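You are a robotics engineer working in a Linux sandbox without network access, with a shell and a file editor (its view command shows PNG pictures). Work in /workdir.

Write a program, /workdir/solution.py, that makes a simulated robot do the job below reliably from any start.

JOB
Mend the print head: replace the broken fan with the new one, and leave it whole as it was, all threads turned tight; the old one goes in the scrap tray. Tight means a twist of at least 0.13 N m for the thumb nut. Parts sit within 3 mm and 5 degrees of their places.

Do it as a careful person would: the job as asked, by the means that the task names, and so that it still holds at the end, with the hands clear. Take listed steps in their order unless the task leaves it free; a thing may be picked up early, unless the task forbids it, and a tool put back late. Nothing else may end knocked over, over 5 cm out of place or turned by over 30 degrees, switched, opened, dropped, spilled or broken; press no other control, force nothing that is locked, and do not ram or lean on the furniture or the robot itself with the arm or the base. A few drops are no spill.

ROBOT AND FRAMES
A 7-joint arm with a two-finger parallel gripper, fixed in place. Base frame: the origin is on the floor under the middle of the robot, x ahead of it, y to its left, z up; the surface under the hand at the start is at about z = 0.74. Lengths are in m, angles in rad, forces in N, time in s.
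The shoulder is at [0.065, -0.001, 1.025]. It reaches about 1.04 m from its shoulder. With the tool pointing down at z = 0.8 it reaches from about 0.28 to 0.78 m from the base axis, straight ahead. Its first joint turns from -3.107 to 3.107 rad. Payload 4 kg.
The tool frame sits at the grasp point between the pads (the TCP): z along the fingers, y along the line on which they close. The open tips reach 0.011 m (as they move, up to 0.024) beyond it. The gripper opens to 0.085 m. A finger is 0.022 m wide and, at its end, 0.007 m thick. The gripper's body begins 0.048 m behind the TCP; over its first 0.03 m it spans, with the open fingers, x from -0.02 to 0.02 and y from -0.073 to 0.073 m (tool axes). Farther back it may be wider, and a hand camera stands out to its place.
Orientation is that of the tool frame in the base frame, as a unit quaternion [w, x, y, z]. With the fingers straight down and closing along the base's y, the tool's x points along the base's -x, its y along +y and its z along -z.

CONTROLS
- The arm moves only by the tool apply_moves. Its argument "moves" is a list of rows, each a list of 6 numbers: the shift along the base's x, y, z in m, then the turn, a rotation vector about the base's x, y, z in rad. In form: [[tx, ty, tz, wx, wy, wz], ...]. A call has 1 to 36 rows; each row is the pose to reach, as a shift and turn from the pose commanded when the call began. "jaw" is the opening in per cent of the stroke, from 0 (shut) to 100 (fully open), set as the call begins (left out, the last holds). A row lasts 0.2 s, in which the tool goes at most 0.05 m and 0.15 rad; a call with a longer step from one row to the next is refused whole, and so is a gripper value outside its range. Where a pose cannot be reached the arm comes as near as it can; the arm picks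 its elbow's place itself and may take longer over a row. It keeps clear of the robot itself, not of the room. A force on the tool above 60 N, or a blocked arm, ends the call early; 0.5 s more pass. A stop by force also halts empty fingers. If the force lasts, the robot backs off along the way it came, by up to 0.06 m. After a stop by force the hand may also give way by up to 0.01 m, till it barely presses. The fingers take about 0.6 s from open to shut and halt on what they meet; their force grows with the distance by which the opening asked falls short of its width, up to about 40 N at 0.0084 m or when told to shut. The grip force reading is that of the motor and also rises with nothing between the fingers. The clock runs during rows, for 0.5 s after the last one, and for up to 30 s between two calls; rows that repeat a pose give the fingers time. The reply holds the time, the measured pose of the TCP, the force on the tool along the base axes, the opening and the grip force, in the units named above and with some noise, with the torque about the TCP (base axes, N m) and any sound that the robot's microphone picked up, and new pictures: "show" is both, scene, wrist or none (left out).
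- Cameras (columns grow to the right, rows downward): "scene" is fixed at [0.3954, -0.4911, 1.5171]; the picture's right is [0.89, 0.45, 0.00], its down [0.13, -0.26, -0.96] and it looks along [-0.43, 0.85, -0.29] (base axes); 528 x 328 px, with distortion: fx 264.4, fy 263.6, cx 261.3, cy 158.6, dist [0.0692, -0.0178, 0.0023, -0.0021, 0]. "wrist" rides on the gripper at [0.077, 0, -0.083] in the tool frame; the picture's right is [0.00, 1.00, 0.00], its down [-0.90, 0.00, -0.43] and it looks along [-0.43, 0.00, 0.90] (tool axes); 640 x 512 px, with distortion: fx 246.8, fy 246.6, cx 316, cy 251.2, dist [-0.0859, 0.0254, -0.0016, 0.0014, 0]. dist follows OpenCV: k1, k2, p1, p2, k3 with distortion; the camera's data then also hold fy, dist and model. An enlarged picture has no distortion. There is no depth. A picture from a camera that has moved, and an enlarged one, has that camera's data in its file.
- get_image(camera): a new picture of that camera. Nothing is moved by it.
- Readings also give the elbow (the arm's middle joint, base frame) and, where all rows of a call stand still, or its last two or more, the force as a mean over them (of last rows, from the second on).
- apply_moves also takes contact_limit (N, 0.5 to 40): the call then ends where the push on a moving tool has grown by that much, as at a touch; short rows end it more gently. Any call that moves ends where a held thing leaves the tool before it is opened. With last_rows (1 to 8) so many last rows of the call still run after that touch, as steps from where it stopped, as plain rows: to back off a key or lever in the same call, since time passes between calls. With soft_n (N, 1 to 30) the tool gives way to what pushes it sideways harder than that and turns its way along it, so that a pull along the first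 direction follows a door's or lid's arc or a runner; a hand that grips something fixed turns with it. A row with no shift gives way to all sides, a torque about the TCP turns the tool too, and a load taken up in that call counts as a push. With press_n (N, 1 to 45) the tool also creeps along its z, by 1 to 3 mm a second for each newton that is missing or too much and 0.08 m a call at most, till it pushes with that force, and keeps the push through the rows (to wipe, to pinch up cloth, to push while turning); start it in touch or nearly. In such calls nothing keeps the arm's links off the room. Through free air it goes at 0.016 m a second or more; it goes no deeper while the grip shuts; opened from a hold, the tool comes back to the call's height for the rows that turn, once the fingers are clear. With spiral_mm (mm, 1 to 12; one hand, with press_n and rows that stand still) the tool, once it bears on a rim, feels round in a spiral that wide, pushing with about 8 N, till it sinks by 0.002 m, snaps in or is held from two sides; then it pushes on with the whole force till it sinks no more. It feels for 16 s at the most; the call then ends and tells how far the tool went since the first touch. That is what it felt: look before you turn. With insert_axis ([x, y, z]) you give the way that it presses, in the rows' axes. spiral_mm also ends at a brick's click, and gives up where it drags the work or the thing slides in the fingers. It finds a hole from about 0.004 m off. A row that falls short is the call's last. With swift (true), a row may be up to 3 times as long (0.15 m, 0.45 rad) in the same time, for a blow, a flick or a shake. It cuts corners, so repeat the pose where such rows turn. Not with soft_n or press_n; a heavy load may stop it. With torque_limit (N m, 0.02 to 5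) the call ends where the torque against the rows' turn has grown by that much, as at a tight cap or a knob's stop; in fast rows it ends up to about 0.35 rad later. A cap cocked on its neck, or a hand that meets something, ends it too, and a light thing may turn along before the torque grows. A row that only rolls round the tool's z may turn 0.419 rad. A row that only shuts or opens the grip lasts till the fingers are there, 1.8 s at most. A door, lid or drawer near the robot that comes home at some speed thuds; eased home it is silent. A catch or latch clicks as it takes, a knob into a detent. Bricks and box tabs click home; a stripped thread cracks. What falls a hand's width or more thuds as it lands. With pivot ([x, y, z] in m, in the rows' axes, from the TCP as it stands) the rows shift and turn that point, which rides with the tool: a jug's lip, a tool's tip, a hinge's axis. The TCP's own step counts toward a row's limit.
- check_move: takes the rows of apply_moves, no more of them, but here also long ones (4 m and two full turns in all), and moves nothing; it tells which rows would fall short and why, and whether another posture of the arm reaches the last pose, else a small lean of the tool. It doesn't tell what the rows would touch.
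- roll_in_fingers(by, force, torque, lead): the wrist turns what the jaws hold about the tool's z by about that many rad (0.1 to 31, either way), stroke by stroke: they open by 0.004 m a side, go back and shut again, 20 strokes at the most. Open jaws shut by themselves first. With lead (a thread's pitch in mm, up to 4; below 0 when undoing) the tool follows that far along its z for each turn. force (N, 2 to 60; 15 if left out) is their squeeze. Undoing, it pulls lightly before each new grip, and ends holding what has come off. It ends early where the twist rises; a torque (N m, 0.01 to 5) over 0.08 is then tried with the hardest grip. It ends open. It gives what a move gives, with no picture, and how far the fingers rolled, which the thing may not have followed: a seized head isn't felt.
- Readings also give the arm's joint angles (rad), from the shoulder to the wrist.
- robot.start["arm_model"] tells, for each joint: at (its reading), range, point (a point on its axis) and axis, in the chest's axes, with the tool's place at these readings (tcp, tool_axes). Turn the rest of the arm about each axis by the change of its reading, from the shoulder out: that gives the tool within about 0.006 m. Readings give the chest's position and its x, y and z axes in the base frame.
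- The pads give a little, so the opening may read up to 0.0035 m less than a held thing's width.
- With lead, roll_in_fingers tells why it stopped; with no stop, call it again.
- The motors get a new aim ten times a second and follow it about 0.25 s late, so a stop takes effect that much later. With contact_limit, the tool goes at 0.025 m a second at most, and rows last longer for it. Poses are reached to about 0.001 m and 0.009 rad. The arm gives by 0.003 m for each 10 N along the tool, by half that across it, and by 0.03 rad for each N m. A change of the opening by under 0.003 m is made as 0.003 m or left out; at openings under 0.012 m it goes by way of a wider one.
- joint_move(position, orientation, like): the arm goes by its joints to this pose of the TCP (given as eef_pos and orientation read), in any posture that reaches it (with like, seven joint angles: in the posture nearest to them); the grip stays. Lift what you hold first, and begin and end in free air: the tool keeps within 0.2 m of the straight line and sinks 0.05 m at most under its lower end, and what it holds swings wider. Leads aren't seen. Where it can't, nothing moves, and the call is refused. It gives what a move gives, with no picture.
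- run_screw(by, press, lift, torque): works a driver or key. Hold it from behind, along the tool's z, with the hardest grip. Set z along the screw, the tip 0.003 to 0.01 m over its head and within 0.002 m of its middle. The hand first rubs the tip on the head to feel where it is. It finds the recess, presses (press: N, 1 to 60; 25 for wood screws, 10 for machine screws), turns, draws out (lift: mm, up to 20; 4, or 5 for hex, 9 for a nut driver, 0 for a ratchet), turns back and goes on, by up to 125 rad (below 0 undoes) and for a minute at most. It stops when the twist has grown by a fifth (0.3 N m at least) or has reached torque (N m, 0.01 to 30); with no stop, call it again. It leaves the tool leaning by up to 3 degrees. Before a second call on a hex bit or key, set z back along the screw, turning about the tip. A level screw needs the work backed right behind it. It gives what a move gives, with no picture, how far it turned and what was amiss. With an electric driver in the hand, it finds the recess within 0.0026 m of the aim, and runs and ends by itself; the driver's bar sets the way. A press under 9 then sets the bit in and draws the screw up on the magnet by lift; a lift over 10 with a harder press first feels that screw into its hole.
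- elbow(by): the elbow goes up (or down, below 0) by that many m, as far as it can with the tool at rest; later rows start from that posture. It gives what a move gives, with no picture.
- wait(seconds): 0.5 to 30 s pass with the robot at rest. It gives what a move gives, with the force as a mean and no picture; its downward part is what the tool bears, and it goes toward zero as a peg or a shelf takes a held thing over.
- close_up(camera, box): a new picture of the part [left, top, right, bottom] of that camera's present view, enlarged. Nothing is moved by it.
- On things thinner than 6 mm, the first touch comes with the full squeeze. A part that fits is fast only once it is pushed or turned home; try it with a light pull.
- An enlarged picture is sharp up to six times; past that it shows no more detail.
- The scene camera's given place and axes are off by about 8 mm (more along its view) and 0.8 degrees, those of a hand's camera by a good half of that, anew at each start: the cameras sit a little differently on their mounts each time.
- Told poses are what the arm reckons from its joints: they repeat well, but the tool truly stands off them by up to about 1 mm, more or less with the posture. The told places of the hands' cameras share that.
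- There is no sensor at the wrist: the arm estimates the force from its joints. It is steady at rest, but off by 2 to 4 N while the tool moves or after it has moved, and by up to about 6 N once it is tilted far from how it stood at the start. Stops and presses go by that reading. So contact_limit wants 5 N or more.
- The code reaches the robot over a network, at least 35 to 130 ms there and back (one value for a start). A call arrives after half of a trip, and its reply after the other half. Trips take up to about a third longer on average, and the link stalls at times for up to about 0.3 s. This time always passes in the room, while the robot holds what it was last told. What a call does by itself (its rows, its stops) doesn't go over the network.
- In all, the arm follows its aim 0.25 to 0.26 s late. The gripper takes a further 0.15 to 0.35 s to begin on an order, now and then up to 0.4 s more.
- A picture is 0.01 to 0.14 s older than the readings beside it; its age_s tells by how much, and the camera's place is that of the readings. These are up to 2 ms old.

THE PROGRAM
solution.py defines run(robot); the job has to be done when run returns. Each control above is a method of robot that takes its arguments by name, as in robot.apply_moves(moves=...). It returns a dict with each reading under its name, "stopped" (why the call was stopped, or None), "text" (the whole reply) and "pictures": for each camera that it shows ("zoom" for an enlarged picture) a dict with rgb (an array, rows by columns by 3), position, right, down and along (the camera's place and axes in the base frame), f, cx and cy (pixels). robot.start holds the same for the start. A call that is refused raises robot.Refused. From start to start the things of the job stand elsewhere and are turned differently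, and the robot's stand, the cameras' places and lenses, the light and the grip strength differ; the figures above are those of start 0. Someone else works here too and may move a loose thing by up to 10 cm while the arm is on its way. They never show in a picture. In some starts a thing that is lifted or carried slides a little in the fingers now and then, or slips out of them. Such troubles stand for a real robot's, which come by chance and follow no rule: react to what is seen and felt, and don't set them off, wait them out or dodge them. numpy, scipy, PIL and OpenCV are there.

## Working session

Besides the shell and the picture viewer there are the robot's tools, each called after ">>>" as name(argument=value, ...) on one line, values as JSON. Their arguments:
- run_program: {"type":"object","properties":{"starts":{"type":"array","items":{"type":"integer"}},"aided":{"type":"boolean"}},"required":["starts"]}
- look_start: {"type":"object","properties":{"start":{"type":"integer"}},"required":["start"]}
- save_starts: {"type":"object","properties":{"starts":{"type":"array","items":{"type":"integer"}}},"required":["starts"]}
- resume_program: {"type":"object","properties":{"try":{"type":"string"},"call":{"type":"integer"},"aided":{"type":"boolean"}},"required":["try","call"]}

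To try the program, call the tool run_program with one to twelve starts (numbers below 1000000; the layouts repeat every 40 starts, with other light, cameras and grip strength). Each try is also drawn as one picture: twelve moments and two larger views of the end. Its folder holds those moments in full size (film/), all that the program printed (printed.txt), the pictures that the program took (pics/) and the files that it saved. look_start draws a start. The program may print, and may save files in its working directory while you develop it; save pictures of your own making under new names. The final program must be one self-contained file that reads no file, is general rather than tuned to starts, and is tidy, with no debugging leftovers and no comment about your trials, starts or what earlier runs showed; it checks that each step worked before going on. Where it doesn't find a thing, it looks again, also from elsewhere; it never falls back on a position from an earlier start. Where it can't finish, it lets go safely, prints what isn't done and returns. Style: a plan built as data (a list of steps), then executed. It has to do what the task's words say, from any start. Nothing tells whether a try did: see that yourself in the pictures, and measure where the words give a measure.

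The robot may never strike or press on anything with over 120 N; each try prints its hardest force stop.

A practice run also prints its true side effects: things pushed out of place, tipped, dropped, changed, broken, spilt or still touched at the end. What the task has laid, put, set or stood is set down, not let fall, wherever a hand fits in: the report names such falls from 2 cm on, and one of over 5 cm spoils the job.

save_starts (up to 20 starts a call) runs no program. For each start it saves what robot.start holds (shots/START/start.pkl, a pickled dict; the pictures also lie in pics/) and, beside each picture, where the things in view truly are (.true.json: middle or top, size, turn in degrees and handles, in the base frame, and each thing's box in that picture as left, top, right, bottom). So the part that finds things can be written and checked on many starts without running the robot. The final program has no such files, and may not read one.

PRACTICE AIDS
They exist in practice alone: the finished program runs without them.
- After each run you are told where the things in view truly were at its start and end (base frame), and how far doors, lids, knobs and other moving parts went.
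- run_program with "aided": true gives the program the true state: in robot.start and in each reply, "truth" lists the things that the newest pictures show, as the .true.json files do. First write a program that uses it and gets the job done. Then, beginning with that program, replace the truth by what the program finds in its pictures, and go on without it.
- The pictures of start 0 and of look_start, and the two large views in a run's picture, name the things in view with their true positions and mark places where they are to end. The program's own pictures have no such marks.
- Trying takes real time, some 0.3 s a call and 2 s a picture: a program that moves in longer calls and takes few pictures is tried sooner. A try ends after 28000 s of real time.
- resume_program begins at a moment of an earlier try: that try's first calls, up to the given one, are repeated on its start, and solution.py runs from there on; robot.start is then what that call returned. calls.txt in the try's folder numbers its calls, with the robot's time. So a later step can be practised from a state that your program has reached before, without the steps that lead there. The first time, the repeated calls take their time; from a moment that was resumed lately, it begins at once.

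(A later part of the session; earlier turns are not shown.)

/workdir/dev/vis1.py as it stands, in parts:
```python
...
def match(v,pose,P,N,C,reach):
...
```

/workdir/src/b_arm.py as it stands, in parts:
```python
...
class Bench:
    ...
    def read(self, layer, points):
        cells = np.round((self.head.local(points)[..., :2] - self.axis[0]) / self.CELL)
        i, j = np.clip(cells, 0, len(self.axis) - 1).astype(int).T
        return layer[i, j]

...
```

>>> run_program(starts=[0], aided=true)

```text
start 0: the program ran to its end; ended at 779 s after 378 calls; force stops 0; side effects: none; picture: runs/013_start0/film.png
truly, at the start (base frame, m): new fan middle [0.258, 0.414, 0.747], turned -24.0 degrees; fan guard middle [0.41, 0.354, 0.807], turned -45.0 degrees; thumb nut middle [0.382, 0.354, 0.809], turned -45.0 degrees; thumb nut middle [0.438, 0.354, 0.809], turned -45.0 degrees; broken fan middle [0.41, 0.354, 0.791], turned -45.0 degrees; scrap tray top [0.195, 0.61, 0.744], turned -85.0 degrees; scrap tray middle [0.195, 0.61, 0.754], turned -85.0 degrees
truly, at the end (base frame, m): new fan middle [0.41, 0.354, 0.791], turned -45.0 degrees; fan guard middle [0.41, 0.354, 0.807], turned -45.0 degrees; thumb nut middle [0.382, 0.354, 0.809], turned -49.0 degrees; thumb nut middle [0.438, 0.354, 0.809], turned 104.0 degrees; broken fan middle [0.195, 0.611, 0.751], turned -85.0 degrees; scrap tray top [0.195, 0.61, 0.744], turned -85.0 degrees; print head leaflet middle [0.527, 0.615, 0.873], turned -33.0 degrees; scrap tray middle [0.195, 0.61, 0.754], turned -85.0 degrees
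9.2 F=[0.7, 1.4, 0.0] Tz=-0.15 j3=0.1 j7=-0.3  
== tighten the rear thumb nut (t=735, call 361)
  #362 737s apply n=4 d=[56.1  0.1 -0.1] {'jaw': 31.765} -> [ 20.6  19.7 118.9] w=26.0 F=[0.3, -0.4, -0.6] Tz=-0.05 j3=0.0 j7=0.0  
  #363 738s apply n=2 d=[  0.    0.1 -10. ] {} -> [ 20.6  19.4 108.8] w=26.0 F=[1.5, 0.5, 0.2] Tz=0.08 j3=0.0 j7=0.0  
  #364 739s apply n=2 d=[0.1 0.2 0. ] {} -> [ 20.9  20.3 108.9] w=26.0 F=[1.5, 0.6, -0.6] Tz=-0.01 j3=0.0 j7=0.0  
  #365 740s apply n=2 d=[-0.2  0.   0. ] {} -> [ 20.9  20.3 108.9] w=26.0 F=[1.5, 0.7, -0.7] Tz=-0.01 j3=0.0 j7=0.0  
  #366 741s apply n=2 d=[-0.2  0.   0. ] {} -> [ 20.9  20.3 109. ] w=26.0 F=[1.5, 0.7, -0.7] Tz=-0.03 j3=0.0 j7=0.0  
  #367 742s apply n=6 d=[  0.   0. -20.] {'contact_limit': 8} -> [19.9 19.8 88.5] w=26.0 F=[1.0, 1.3, 0.3] Tz=0.24 j3=0.0 j7=0.0  
  #368 750s roll_ n=1 d=[0. 0. 0.] {'by': 1.3, 'force': 40, 'torque': 0.25, 'lead': 0.8} -> [20.3 19.8 88.2] w=29.2 F=[0.7, 1.2, -0.8] Tz=0.01 j3=0.3 j7=-1.0  fingers rolled: 1.292 | strokes: 2
  #369 751s apply n=4 d=[ 0.  0. 30.] {} -> [ 20.9  19.8 119. ] w=29.2 F=[0.1, 0.7, 0.3] Tz=-0.27 j3=0.3 j7=-1.1  
  #370 754s apply n=11 d=[0.1 0.2 0.4] {'jaw': 31.765} -> [ 20.3  20.3 119.3] w=26.0 F=[1.5, 0.9, -0.5] Tz=-0.05 j3=-0.0 j7=0.0  
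  #371 755s apply n=2 d=[ -0.   -0.2 -10.2] {} -> [ 20.7  19.8 108.6] w=26.0 F=[-0.1, 1.5, 0.2] Tz=0.0 j3=-0.0 j7=0.0  
  #372 756s apply n=6 d=[  0.   0. -20.] {'contact_limit': 8} -> [20.5 19.7 88.8] w=26.0 F=[0.3, 0.8, 0.6] Tz=0.18 j3=-0.0 j7=0.0  
  #373 772s roll_ n=1 d=[0. 0. 0.] {'by': 1.3, 'force': 40, 'torque': 0.25, 'lead': 0.8} -> [20.6 19.6 88.8] w=30.0 F=[1.2, 0.2, -1.0] Tz=-0.05 j3=0.0 j7=-0.2 the twist at the wrist rose to the torque asked for fingers rolled: 1.012 | strokes: 2 | stopped: the twist at the wrist rose to the torque asked for
  #374 774s apply n=4 d=[ 0.  0. 30.] {} -> [ 20.9  20.  118.9] w=30.0 F=[1.0, 0.3, -1.6] Tz=-0.12 j3=0.0 j7=-0.2  
== check the print head (t=774, call 374)
  #375 776s apply n=9 d=[-28.6   0.7  11.2] {'jaw': 100.0} -> [ -0.3   0.1 129.9] w=85.3 F=[0.5, 0.7, -0.1] Tz=-0.15 j3=-0.3 j7=0.6  
  #376 picture v048 zoom
    fit v048 ['NUT'] share=1.00 [-20.  -19.9  63.3] yaw=-146.3 tilt=0.5
  #377 picture v049 zoom
    fit v049 ['NUT'] share=0.95 [20.  20.  63.5] yaw=-26.0 tilt=0.3
== take the hand away (t=776, call 377)
  #378 779s apply n=9 d=[-55.6 -57.6  90. ] {} -> [  1.  -79.6 219.9] w=85.3 F=[1.3, 0.6, -0.2] Tz=-0.03 j3=-0.1 j7=-0.0  
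The print head is mended.
```

View /workdir/runs/013_start0/film.png

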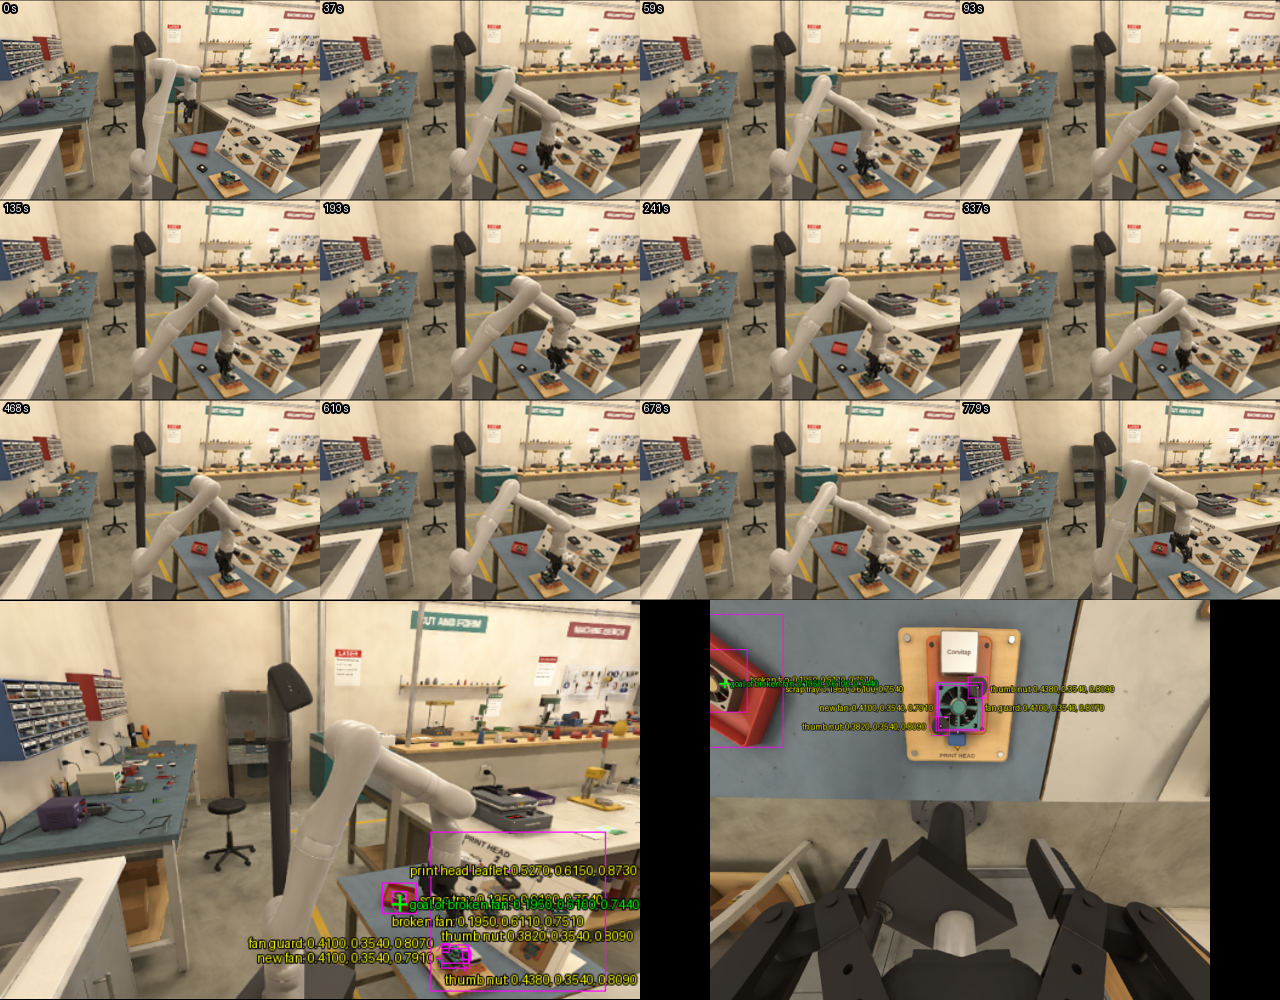

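```bash
cd /workdir; cat > dev/brief.py <<'E'
import sys,re
# print log with stroke series folded
lines=open(sys.argv[1]+'/printed.txt').read().split('\n')
a=int(sys.argv[2]) if len(sys.argv)>2 else 0; b=int(sys.argv[3]) if len(sys.argv)>3 else 10**9
cur=0; buf=[]
def flush():
    global buf
    if len(buf)>8:
        for l in buf[:2]: print(l)
        print(f'     ... {len(buf)-6} strokes')
        for l in buf[-4:]: print(l)
    else:
        for l in buf: print(l)
    buf=[]
for l in lines:
    m=re.match(r'\s*#(\d+)',l)
    if m: cur=int(m.group(1))
    if not a<=cur<=b: continue
    l=re.sub(r'\s+',' ',l).replace('[ ','[').replace("'contact_limit'",'cl').replace("'torque_limit'",'tl').replace("'jaw'",'jaw').replace('apply ','').replace('{} ','')[:200]
    l=re.sub(r'stopped in row (\d+)\S* ?',r'STOP\1 ',l)
    if 'picture' in l and '#' in l: continue
    if re.search(r'n=[567] .*jaw: (0.0|31.765)',l) and re.search(r'd=\[-?0\.\d? -?0\.\d? -?[012]\.',l): buf.append(l)
    else: flush(); print(l)
flush()
E
python3 dev/brief.py runs/013_start0 26 200
```

```text
 #26 37s n=16 d=[251. -227.9 -166.5] {jaw: 31.765} -> [-19.5 -19.6 137.2] w=27.3 F=[1.1, 0.3, -1.0] Tz=-0.04 j3=0.5 j7=0.3 
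 fit v014 ['NUT'] share=0.97 [-20. -19.9 62.8] yaw=-0.0 tilt=0.4
 #28 40s n=14 d=[-0.2 0. -28.1] -> [-20. -20. 108.5] w=27.3 F=[1.6, 0.4, 0.4] Tz=0.21 j3=0.9 j7=-1.0 
 #29 42s n=6 d=[0. 0. -20.] {cl: 8} -> [-19.9 -20.1 88.8] w=27.3 F=[0.9, -0.5, 0.0] Tz=0.16 j3=0.9 j7=-1.0 
 #30 45s n=6 d=[-0. 0. 2.4] {jaw: 0.0} -> [-19.3 -20.8 89.2] w=18.9 F=[0.3, -0.7, -4.5] Tz=0.1 j3=-0.3 j7=-0.2 
 #31 48s n=6 d=[0. 0. -2.] {jaw: 31.765} -> [-20.7 -20.2 89.5] w=27.3 F=[0.7, 1.0, -0.1] Tz=0.01 j3=0.9 j7=-1.0 
     ... 43 strokes
 #75 164s n=6 d=[0. 0. -2.] {jaw: 31.765} -> [-19.3 -19.9 94. ] w=27.3 F=[0.5, 0.9, -0.9] Tz=-0.03 j3=0.9 j7=-1.0 
 #76 166s n=6 d=[0. 0. 2.2] {jaw: 0.0} -> [-19.3 -20.2 93.9] w=19.9 F=[1.5, 1.2, -4.6] Tz=0.05 j3=-0.3 j7=-0.2 
 #77 169s n=6 d=[0. 0. -2.] {jaw: 31.765} -> [-19.4 -19.9 93.8] w=26.9 F=[1.1, 1.6, 0.0] Tz=-0.01 j3=0.9 j7=-1.0 
 #78 173s n=6 d=[0. 0. 2.2] {jaw: 0.0} -> [-20. -19.9 96.1] w=18.9 F=[0.4, 1.0, 0.5] Tz=-0.04 j3=-0.3 j7=-0.2 
 #79 174s n=5 d=[0. 0. 12.] {cl: 12} -> [-20.4 -19.3 108.3] w=18.9 F=[0.0, 1.2, -0.8] Tz=-0.17 j3=-0.3 j7=-0.2 
 #80 177s n=8 d=[-50.9 84.8 -27. ] -> [-115.7 3.6 81.2] w=18.9 F=[1.6, 1.2, 0.3] Tz=0.01 j3=-0.3 j7=-0.4 
 fit v016 ['NUT'] share=0.95 [-116.3 3. 54.2] yaw=-89.8 tilt=0.5 in hand [0.6 -0.7 -27. ] tilt=0.6 (was [0. 0. -25.9])
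 #83 178s n=5 d=[1.2 0.2 -34. ] -> [-115.4 5. 47.1] w=18.9 F=[0.6, 0.7, -0.7] Tz=0.11 j3=-0.2 j7=-0.4 
 #84 181s n=10 d=[0. 0. -24.] {cl: 6} -> [-115.2 5.8 26.8] w=18.9 F=[0.2, -0.1, 1.2] Tz=0.15 j3=-0.2 j7=-0.4 STOP10 the force on the tool changed by as much 
 #85 182s n=2 d=[0. 0. 0.] {jaw: 32.235} -> [-115.2 5.8 26.8] w=27.9 F=[0.3, 0.2, 0.5] Tz=0.15 j3=-0.2 j7=-0.4 
 #86 184s n=5 d=[0. 0. 45.] -> [-115.2 5.4 71.9] w=27.9 F=[0.6, 1.2, -0.7] Tz=-0.17 j3=-0.2 j7=-0.4 
 #87 188s n=18 d=[-1.4 -0. 2.1] {jaw: 39.294} -> [-116.2 4.4 74. ] w=33.2 F=[1.1, 0.3, -1.0] Tz=0.08 j3=-0.7 j7=1.1 
 fit v017 ['NUT'] share=1.00 [-116.2 5.3 0.1] yaw=-93.1 tilt=0.0
== take off the rear thumb nut (t=188, call 88)
 #89 193s n=20 d=[107.7 -85.8 63. ] {jaw: 31.765} -> [20.9 20.3 137.2] w=27.3 F=[0.7, 1.4, -1.3] Tz=-0.05 j3=-0.3 j7=-0.1 
 fit v018 ['NUT'] share=0.87 [20. 20. 63.] yaw=-0.0 tilt=0.2
 #91 196s n=14 d=[-1.1 -0. -28.1] -> [19.6 19.2 108.5] w=27.3 F=[-0.1, 1.4, -0.9] Tz=0.05 j3=0.1 j7=-1.4 
 #92 197s n=2 d=[0.2 -0.1 0.2] -> [19.7 19.3 108.7] w=27.3 F=[-0.2, 1.4, -0.9] Tz=0.04 j3=0.1 j7=-1.4 
 #93 199s n=6 d=[0. 0. -20.] {cl: 8} -> [19.7 19.6 88.6] w=27.3 F=[1.3, 0.5, -1.0] Tz=0.24 j3=0.1 j7=-1.4 
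 #94 202s n=6 d=[1.1 -0.1 2.3] {jaw: 0.0} -> [20.9 19.1 89.2] w=18.9 F=[-2.4, 0.4, -4.4] Tz=0.09 j3=-1.0 j7=-0.6 
 #95 205s n=6 d=[-0.9 -0. -2. ] {jaw: 31.765} -> [20.4 19.9 89.9] w=27.3 F=[0.3, 0.9, 0.3] Tz=0.0 j3=0.1 j7=-1.4 
 #96 207s n=6 d=[0.9 0. 2.2] {jaw: 0.0} -> [20.7 19.2 89.8] w=19.9 F=[-1.6, 1.8, -6.1] Tz=0.1 j3=-1.0 j7=-0.6 
     ... 42 strokes
 #139 320s n=6 d=[-0.9 -0. -2. ] {jaw: 31.765} -> [21.1 19.1 93.9] w=27.3 F=[1.6, 0.9, 0.9] Tz=0.06 j3=0.7 j7=-1.0 
 #140 323s n=6 d=[0.9 0. 2.2] {jaw: 0.0} -> [20.6 20.4 94.1] w=19.9 F=[1.7, 3.7, -2.8] Tz=0.07 j3=-0.4 j7=-0.2 
 #141 326s n=6 d=[-0.9 -0. -2. ] {jaw: 31.765} -> [20.6 19.5 94.3] w=26.9 F=[1.9, 0.6, -0.1] Tz=0.03 j3=0.8 j7=-1.0 
 #142 328s n=6 d=[0.9 0. 2.2] {jaw: 0.0} -> [21.1 20.3 96. ] w=19.1 F=[1.3, 3.3, -1.4] Tz=-0.11 j3=-0.4 j7=-0.2 
 #143 330s n=5 d=[0. 0. 12.] {cl: 12} -> [20.9 19.6 107.7] w=19.1 F=[1.3, 0.2, -1.5] Tz=-0.08 j3=-0.4 j7=-0.2 
 #144 333s n=9 d=[-67.9 124.4 -27. ] -> [-115. 59.7 81.3] w=19.1 F=[0.1, 1.6, -0.2] Tz=-0.05 j3=-0.3 j7=-0.4 
 fit v020 ['NUT'] share=1.00 [-116.2 58.5 53.1] yaw=-90.2 tilt=0.2 in hand [1.3 -1.2 -28.2] tilt=0.1 (was [0. -0.7 -25.9])
 #147 335s n=5 d=[1.3 0.8 -32.8] -> [-115. 61.4 48.4] w=19.1 F=[1.6, 1.0, 0.2] Tz=-0.1 j3=-0.3 j7=-0.4 
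 #148 337s n=10 d=[0. 0. -24.] {cl: 6} -> [-114.7 61.2 27.1] w=19.1 F=[1.5, 1.3, 0.5] Tz=0.11 j3=-0.3 j7=-0.4 STOP10 the force on the tool changed by as much 
 #149 339s n=2 d=[0. 0. 0.] {jaw: 32.235} -> [-114.7 61.2 27. ] w=27.9 F=[1.7, 1.4, 0.0] Tz=0.12 j3=-0.3 j7=-0.4 
 #150 340s n=5 d=[0. 0. 45.] -> [-115.2 61.3 71.8] w=27.9 F=[1.3, 1.0, -0.2] Tz=-0.19 j3=-0.3 j7=-0.4 
 #151 343s n=11 d=[-0.5 0.2 1.9] {jaw: 39.294} -> [-115.7 61.5 73.6] w=33.2 F=[2.2, 0.7, -0.1] Tz=0.21 j3=-0.6 j7=0.4 
 fit v021 ['NUT'] share=1.00 [-115.4 60.4 0.1] yaw=-87.5 tilt=0.0
== take off the fan guard (t=343, call 152)
 #153 348s n=20 d=[38.4 -126.1 62.4] {jaw: 28.824} -> [1.1 -0.6 136.6] w=23.9 F=[1.2, 0.8, -1.0] Tz=0.03 j3=-0.2 j7=-0.9 
 fit v022 ['GUARD'] share=0.99 [-0.8 -0.5 58.4] yaw=0.3 tilt=0.9
 #155 349s n=3 d=[-1.3 0.6 -28.7] -> [-0.2 -1.1 107.5] w=23.9 F=[0.9, 1.5, 0.3] Tz=0.09 j3=-0.1 j7=-0.9 
 #156 351s n=6 d=[0. 0. -20.] {cl: 8} -> [0.1 -1.7 87.6] w=23.9 F=[0.8, 1.5, 1.4] Tz=0.12 j3=-0.1 j7=-0.9 
 #157 352s n=2 d=[0. 0. 0.] {jaw: 0.0} -> [-0.1 -1.4 88.1] w=14.5 F=[1.3, 2.5, 1.8] Tz=0.09 j3=-0.1 j7=-0.9 
 #158 354s n=7 d=[0. 0. 22.3] {cl: 20} -> [-0. -1.6 109.7] w=14.5 F=[1.7, 1.3, -0.2] Tz=-0.17 j3=-0.1 j7=-0.9 
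 #159 357s n=10 d=[-106.3 151.8 -25.2] -> [-182.9 30.8 84.7] w=14.5 F=[2.0, 1.0, -0.2] Tz=-0.03 j3=-0.1 j7=-1.2 
 fit v024 ['GUARD'] share=0.99 [-182.5 32. 56.2] yaw=0.4 tilt=0.6 in hand [-1.1 -0.6 -28.5] tilt=0.9 (was [0. -1.5 -29.6])
 #162 358s n=3 d=[-1.2 1.3 -36.1] -> [-184.9 31.2 48.3] w=14.5 F=[0.8, 1.6, -0.4] Tz=0.06 j3=-0.1 j7=-1.2 
 #163 361s n=10 d=[0. 0. -24.] {cl: 6} -> [-185.1 31. 29. ] w=14.5 F=[1.0, 0.7, -1.2] Tz=0.02 j3=-0.1 j7=-1.2 STOP10 the force on the tool changed by as much 
 #164 362s n=2 d=[0. 0. 0.] {jaw: 26.471} -> [-185.1 31. 29. ] w=22.5 F=[1.0, 0.8, -1.4] Tz=0.03 j3=-0.1 j7=-1.2 
 #165 364s n=5 d=[0. 0. 45.] -> [-184.9 30.5 74.3] w=22.5 F=[1.6, 0.9, -0.8] Tz=-0.12 j3=-0.1 j7=-1.2 
 #166 365s n=4 d=[1.6 -0.5 3.1] {jaw: 33.529} -> [-183.5 32. 76.5] w=28.3 F=[1.3, 1.7, 0.4] Tz=0.05 j3=-0.1 j7=-1.2 
 fit v025 ['GUARD'] share=1.00 [-184.8 31.9 0.2] yaw=0.0 tilt=0.1
== put the broken fan in the scrap tray (t=365, call 167)
 #168 368s n=10 d=[107.8 -152.6 37.7] {jaw: 70.588} -> [1.3 0.2 114.8] w=60.5 F=[1.2, 1.6, -0.4] Tz=-0.03 j3=-0.4 j7=-0.2 
 fit v026 ['OLD_FAN'] share=0.90 [0.5 -0.1 44. ] yaw=0.0 tilt=0.2
 #170 369s n=3 d=[-0. -0.3 -28. ] -> [0.8 -0.3 86.4] w=60.5 F=[1.3, 0.2, -0.4] Tz=0.06 j3=-0.3 j7=-0.3 
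 #171 371s n=6 d=[0. 0. -20.] {cl: 8} -> [0.8 -0.7 66.5] w=60.5 F=[1.3, 1.3, 0.1] Tz=0.23 j3=-0.3 j7=-0.3 
 #172 373s n=2 d=[0. 0. 0.] {jaw: 0.0} -> [0.9 -0. 66.8] w=50.0 F=[1.8, 1.1, -0.5] Tz=0.05 j3=-0.3 j7=-0.3 
 #173 376s n=11 d=[0. 0. 36.7] {cl: 20} -> [1.1 -0.2 103.5] w=50.0 F=[1.1, 0.5, -0.7] Tz=-0.11 j3=-0.3 j7=-0.3 
 #174 380s n=17 d=[-216.4 257.2 -2.3] -> [-334.2 28.7 100.8] w=50.0 F=[0.7, 0.5, 0.2] Tz=-0.01 j3=-0.1 j7=-1.3 
 fit v027 ['TRAY'] share=1.00 [-333.4 28.7 0.1] yaw=139.7 tilt=0.3
 #176 381s n=3 d=[0.6 -0.9 -54. ] -> [-332.5 28.3 47.3] w=50.0 F=[0.7, 1.3, -0.4] Tz=0.06 j3=-0.1 j7=-1.3 
 #177 384s n=10 d=[0. 0. -24.] {cl: 6} -> [-333.3 29.5 29.5] w=50.0 F=[0.8, 1.2, 0.6] Tz=0.14 j3=-0.1 j7=-1.4 STOP10 the force on the tool changed by as much 
 #178 385s n=2 d=[0. 0. 0.] {jaw: 68.235} -> [-333.3 29.5 29.5] w=58.8 F=[0.9, 1.2, 0.5] Tz=0.13 j3=-0.1 j7=-1.4 
 #179 386s n=5 d=[0. 0. 45.] -> [-333.5 29.3 74.8] w=58.8 F=[0.5, 0.9, 0.0] Tz=-0.11 j3=-0.1 j7=-1.3 
 #180 388s n=4 d=[-0.6 -1.1 0.1] {jaw: 75.294} -> [-332.8 27.6 74.8] w=63.6 F=[1.7, 1.5, -0.2] Tz=-0.03 j3=-0.1 j7=-1.3 
 fit v028 ['OLD_FAN'] share=0.98 [-333.9 29.4 4.1] yaw=-40.2 tilt=0.0
== put the new fan on the studs (t=388, call 181)
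 #182 391s n=12 d=[64.6 -195.3 -4. ] {jaw: 75.294} -> [-149.5 -65. 70.6] w=63.6 F=[0.5, 1.3, -1.1] Tz=0.12 j3=-0.4 j7=-0.3 
 fit v029 ['NEW_FAN'] share=1.00 [-150. -65. -0.] yaw=111.4 tilt=0.0
 #184 392s n=3 d=[-0.1 0. -28. ] -> [-149.2 -64. 42.2] w=63.6 F=[1.5, 0.8, -0.2] Tz=0.14 j3=-0.4 j7=-0.3 
 #185 393s n=2 d=[-0.3 -0.2 0.2] -> [-149.5 -64.9 42.5] w=63.6 F=[1.6, 1.1, -0.5] Tz=0.08 j3=-0.4 j7=-0.3 
 #186 395s n=6 d=[0. 0. -20.] {cl: 8} -> [-149.2 -64.8 22.7] w=63.6 F=[0.6, 2.4, -0.3] Tz=0.08 j3=-0.4 j7=-0.3 
 #187 397s n=2 d=[0. 0. 0.] {jaw: 0.0} -> [-149.5 -64.7 22.8] w=50.0 F=[0.5, 2.3, -0.4] Tz=0.09 j3=-0.4 j7=-0.3 
 #188 398s n=4 d=[0. 0. 10.] {cl: 20} -> [-149.8 -64.8 32.6] w=50.0 F=[0.9, 0.9, -1.9] Tz=-0.08 j3=-0.4 j7=-0.3 
 #189 401s n=11 d=[152. -60.2 74.9] -> [1.1 -0. 107.7] w=50.0 F=[1.1, 1.0, -0.5] Tz=-0.03 j3=-0.4 j7=-0.2 
 fit v030 ['NEW_FAN'] share=0.95 [0.1 -0.5 85. ] yaw=90.1 tilt=0.2 in hand [0.4 -0.9 -22.6] tilt=0.1 (was [0. -0.6 -22.8])
 #191 402s n=2 d=[0.4 0.2 -8.2] -> [0.8 0.5 99.5] w=50.0 F=[1.1, 0.8, -0.3] Tz=0.05 j3=-0.4 j7=-0.2 
 #192 406s n=14 d=[0. 0. -36.7] {cl: 6} -> [0.6 0.8 66.7] w=50.0 F=[0.5, 0.9, 1.2] Tz=0.17 j3=-0.3 j7=-0.3 STOP14 the force on the tool changed by as much 
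 #193 407s n=2 d=[0. 0. 0.] {jaw: 68.235} -> [0.6 0.8 66.7] w=58.8 F=[0.6, 1.1, 0.9] Tz=0.18 j3=-0.3 j7=-0.3 
 #194 409s n=5 d=[0. 0. 45.] -> [1. 0.9 111.9] w=58.8 F=[0.2, 0.5, -0.4] Tz=-0.15 j3=-0.4 j7=-0.2 
 #195 410s n=3 d=[-0.5 -0.7 2.9] {jaw: 70.588} -> [0.9 0.6 114.8] w=58.8 F=[0.7, 1.1, -0.4] Tz=-0.18 j3=-0.4 j7=-0.2 
 fit v031 ['NEW_FAN'] share=0.93 [0.1 0.6 43.8] yaw=90.1 tilt=0.1
== put the fan guard back (t=410, call 196)
 #197 413s n=10 d=[-108.9 152.7 -37.3] {jaw: 33.529} -> [-184.3 30.8 77.3] w=28.8 F=[0.5, 1.6, -0.1] Tz=0.03 j3=-0.1 j7=-1.2 
 fit v032 ['GUARD'] share=1.00 [-184.5 31.9 0.3] yaw=-0.0 tilt=0.1
 #199 414s n=3 d=[0.4 -0.2 -27.9] -> [-183.5 31.6 49.4] w=28.8 F=[0.6, 0.6, 0.5] Tz=0.18 j3=-0.1 j7=-1.2 
 #200 415s n=2 d=[-0.2 -0. 0. ] -> [-183.5 31.5 49.2] w=28.8 F=[0.7, 0.6, 0.4] Tz=0.17 j3=-0.1 j7=-1.2 
```

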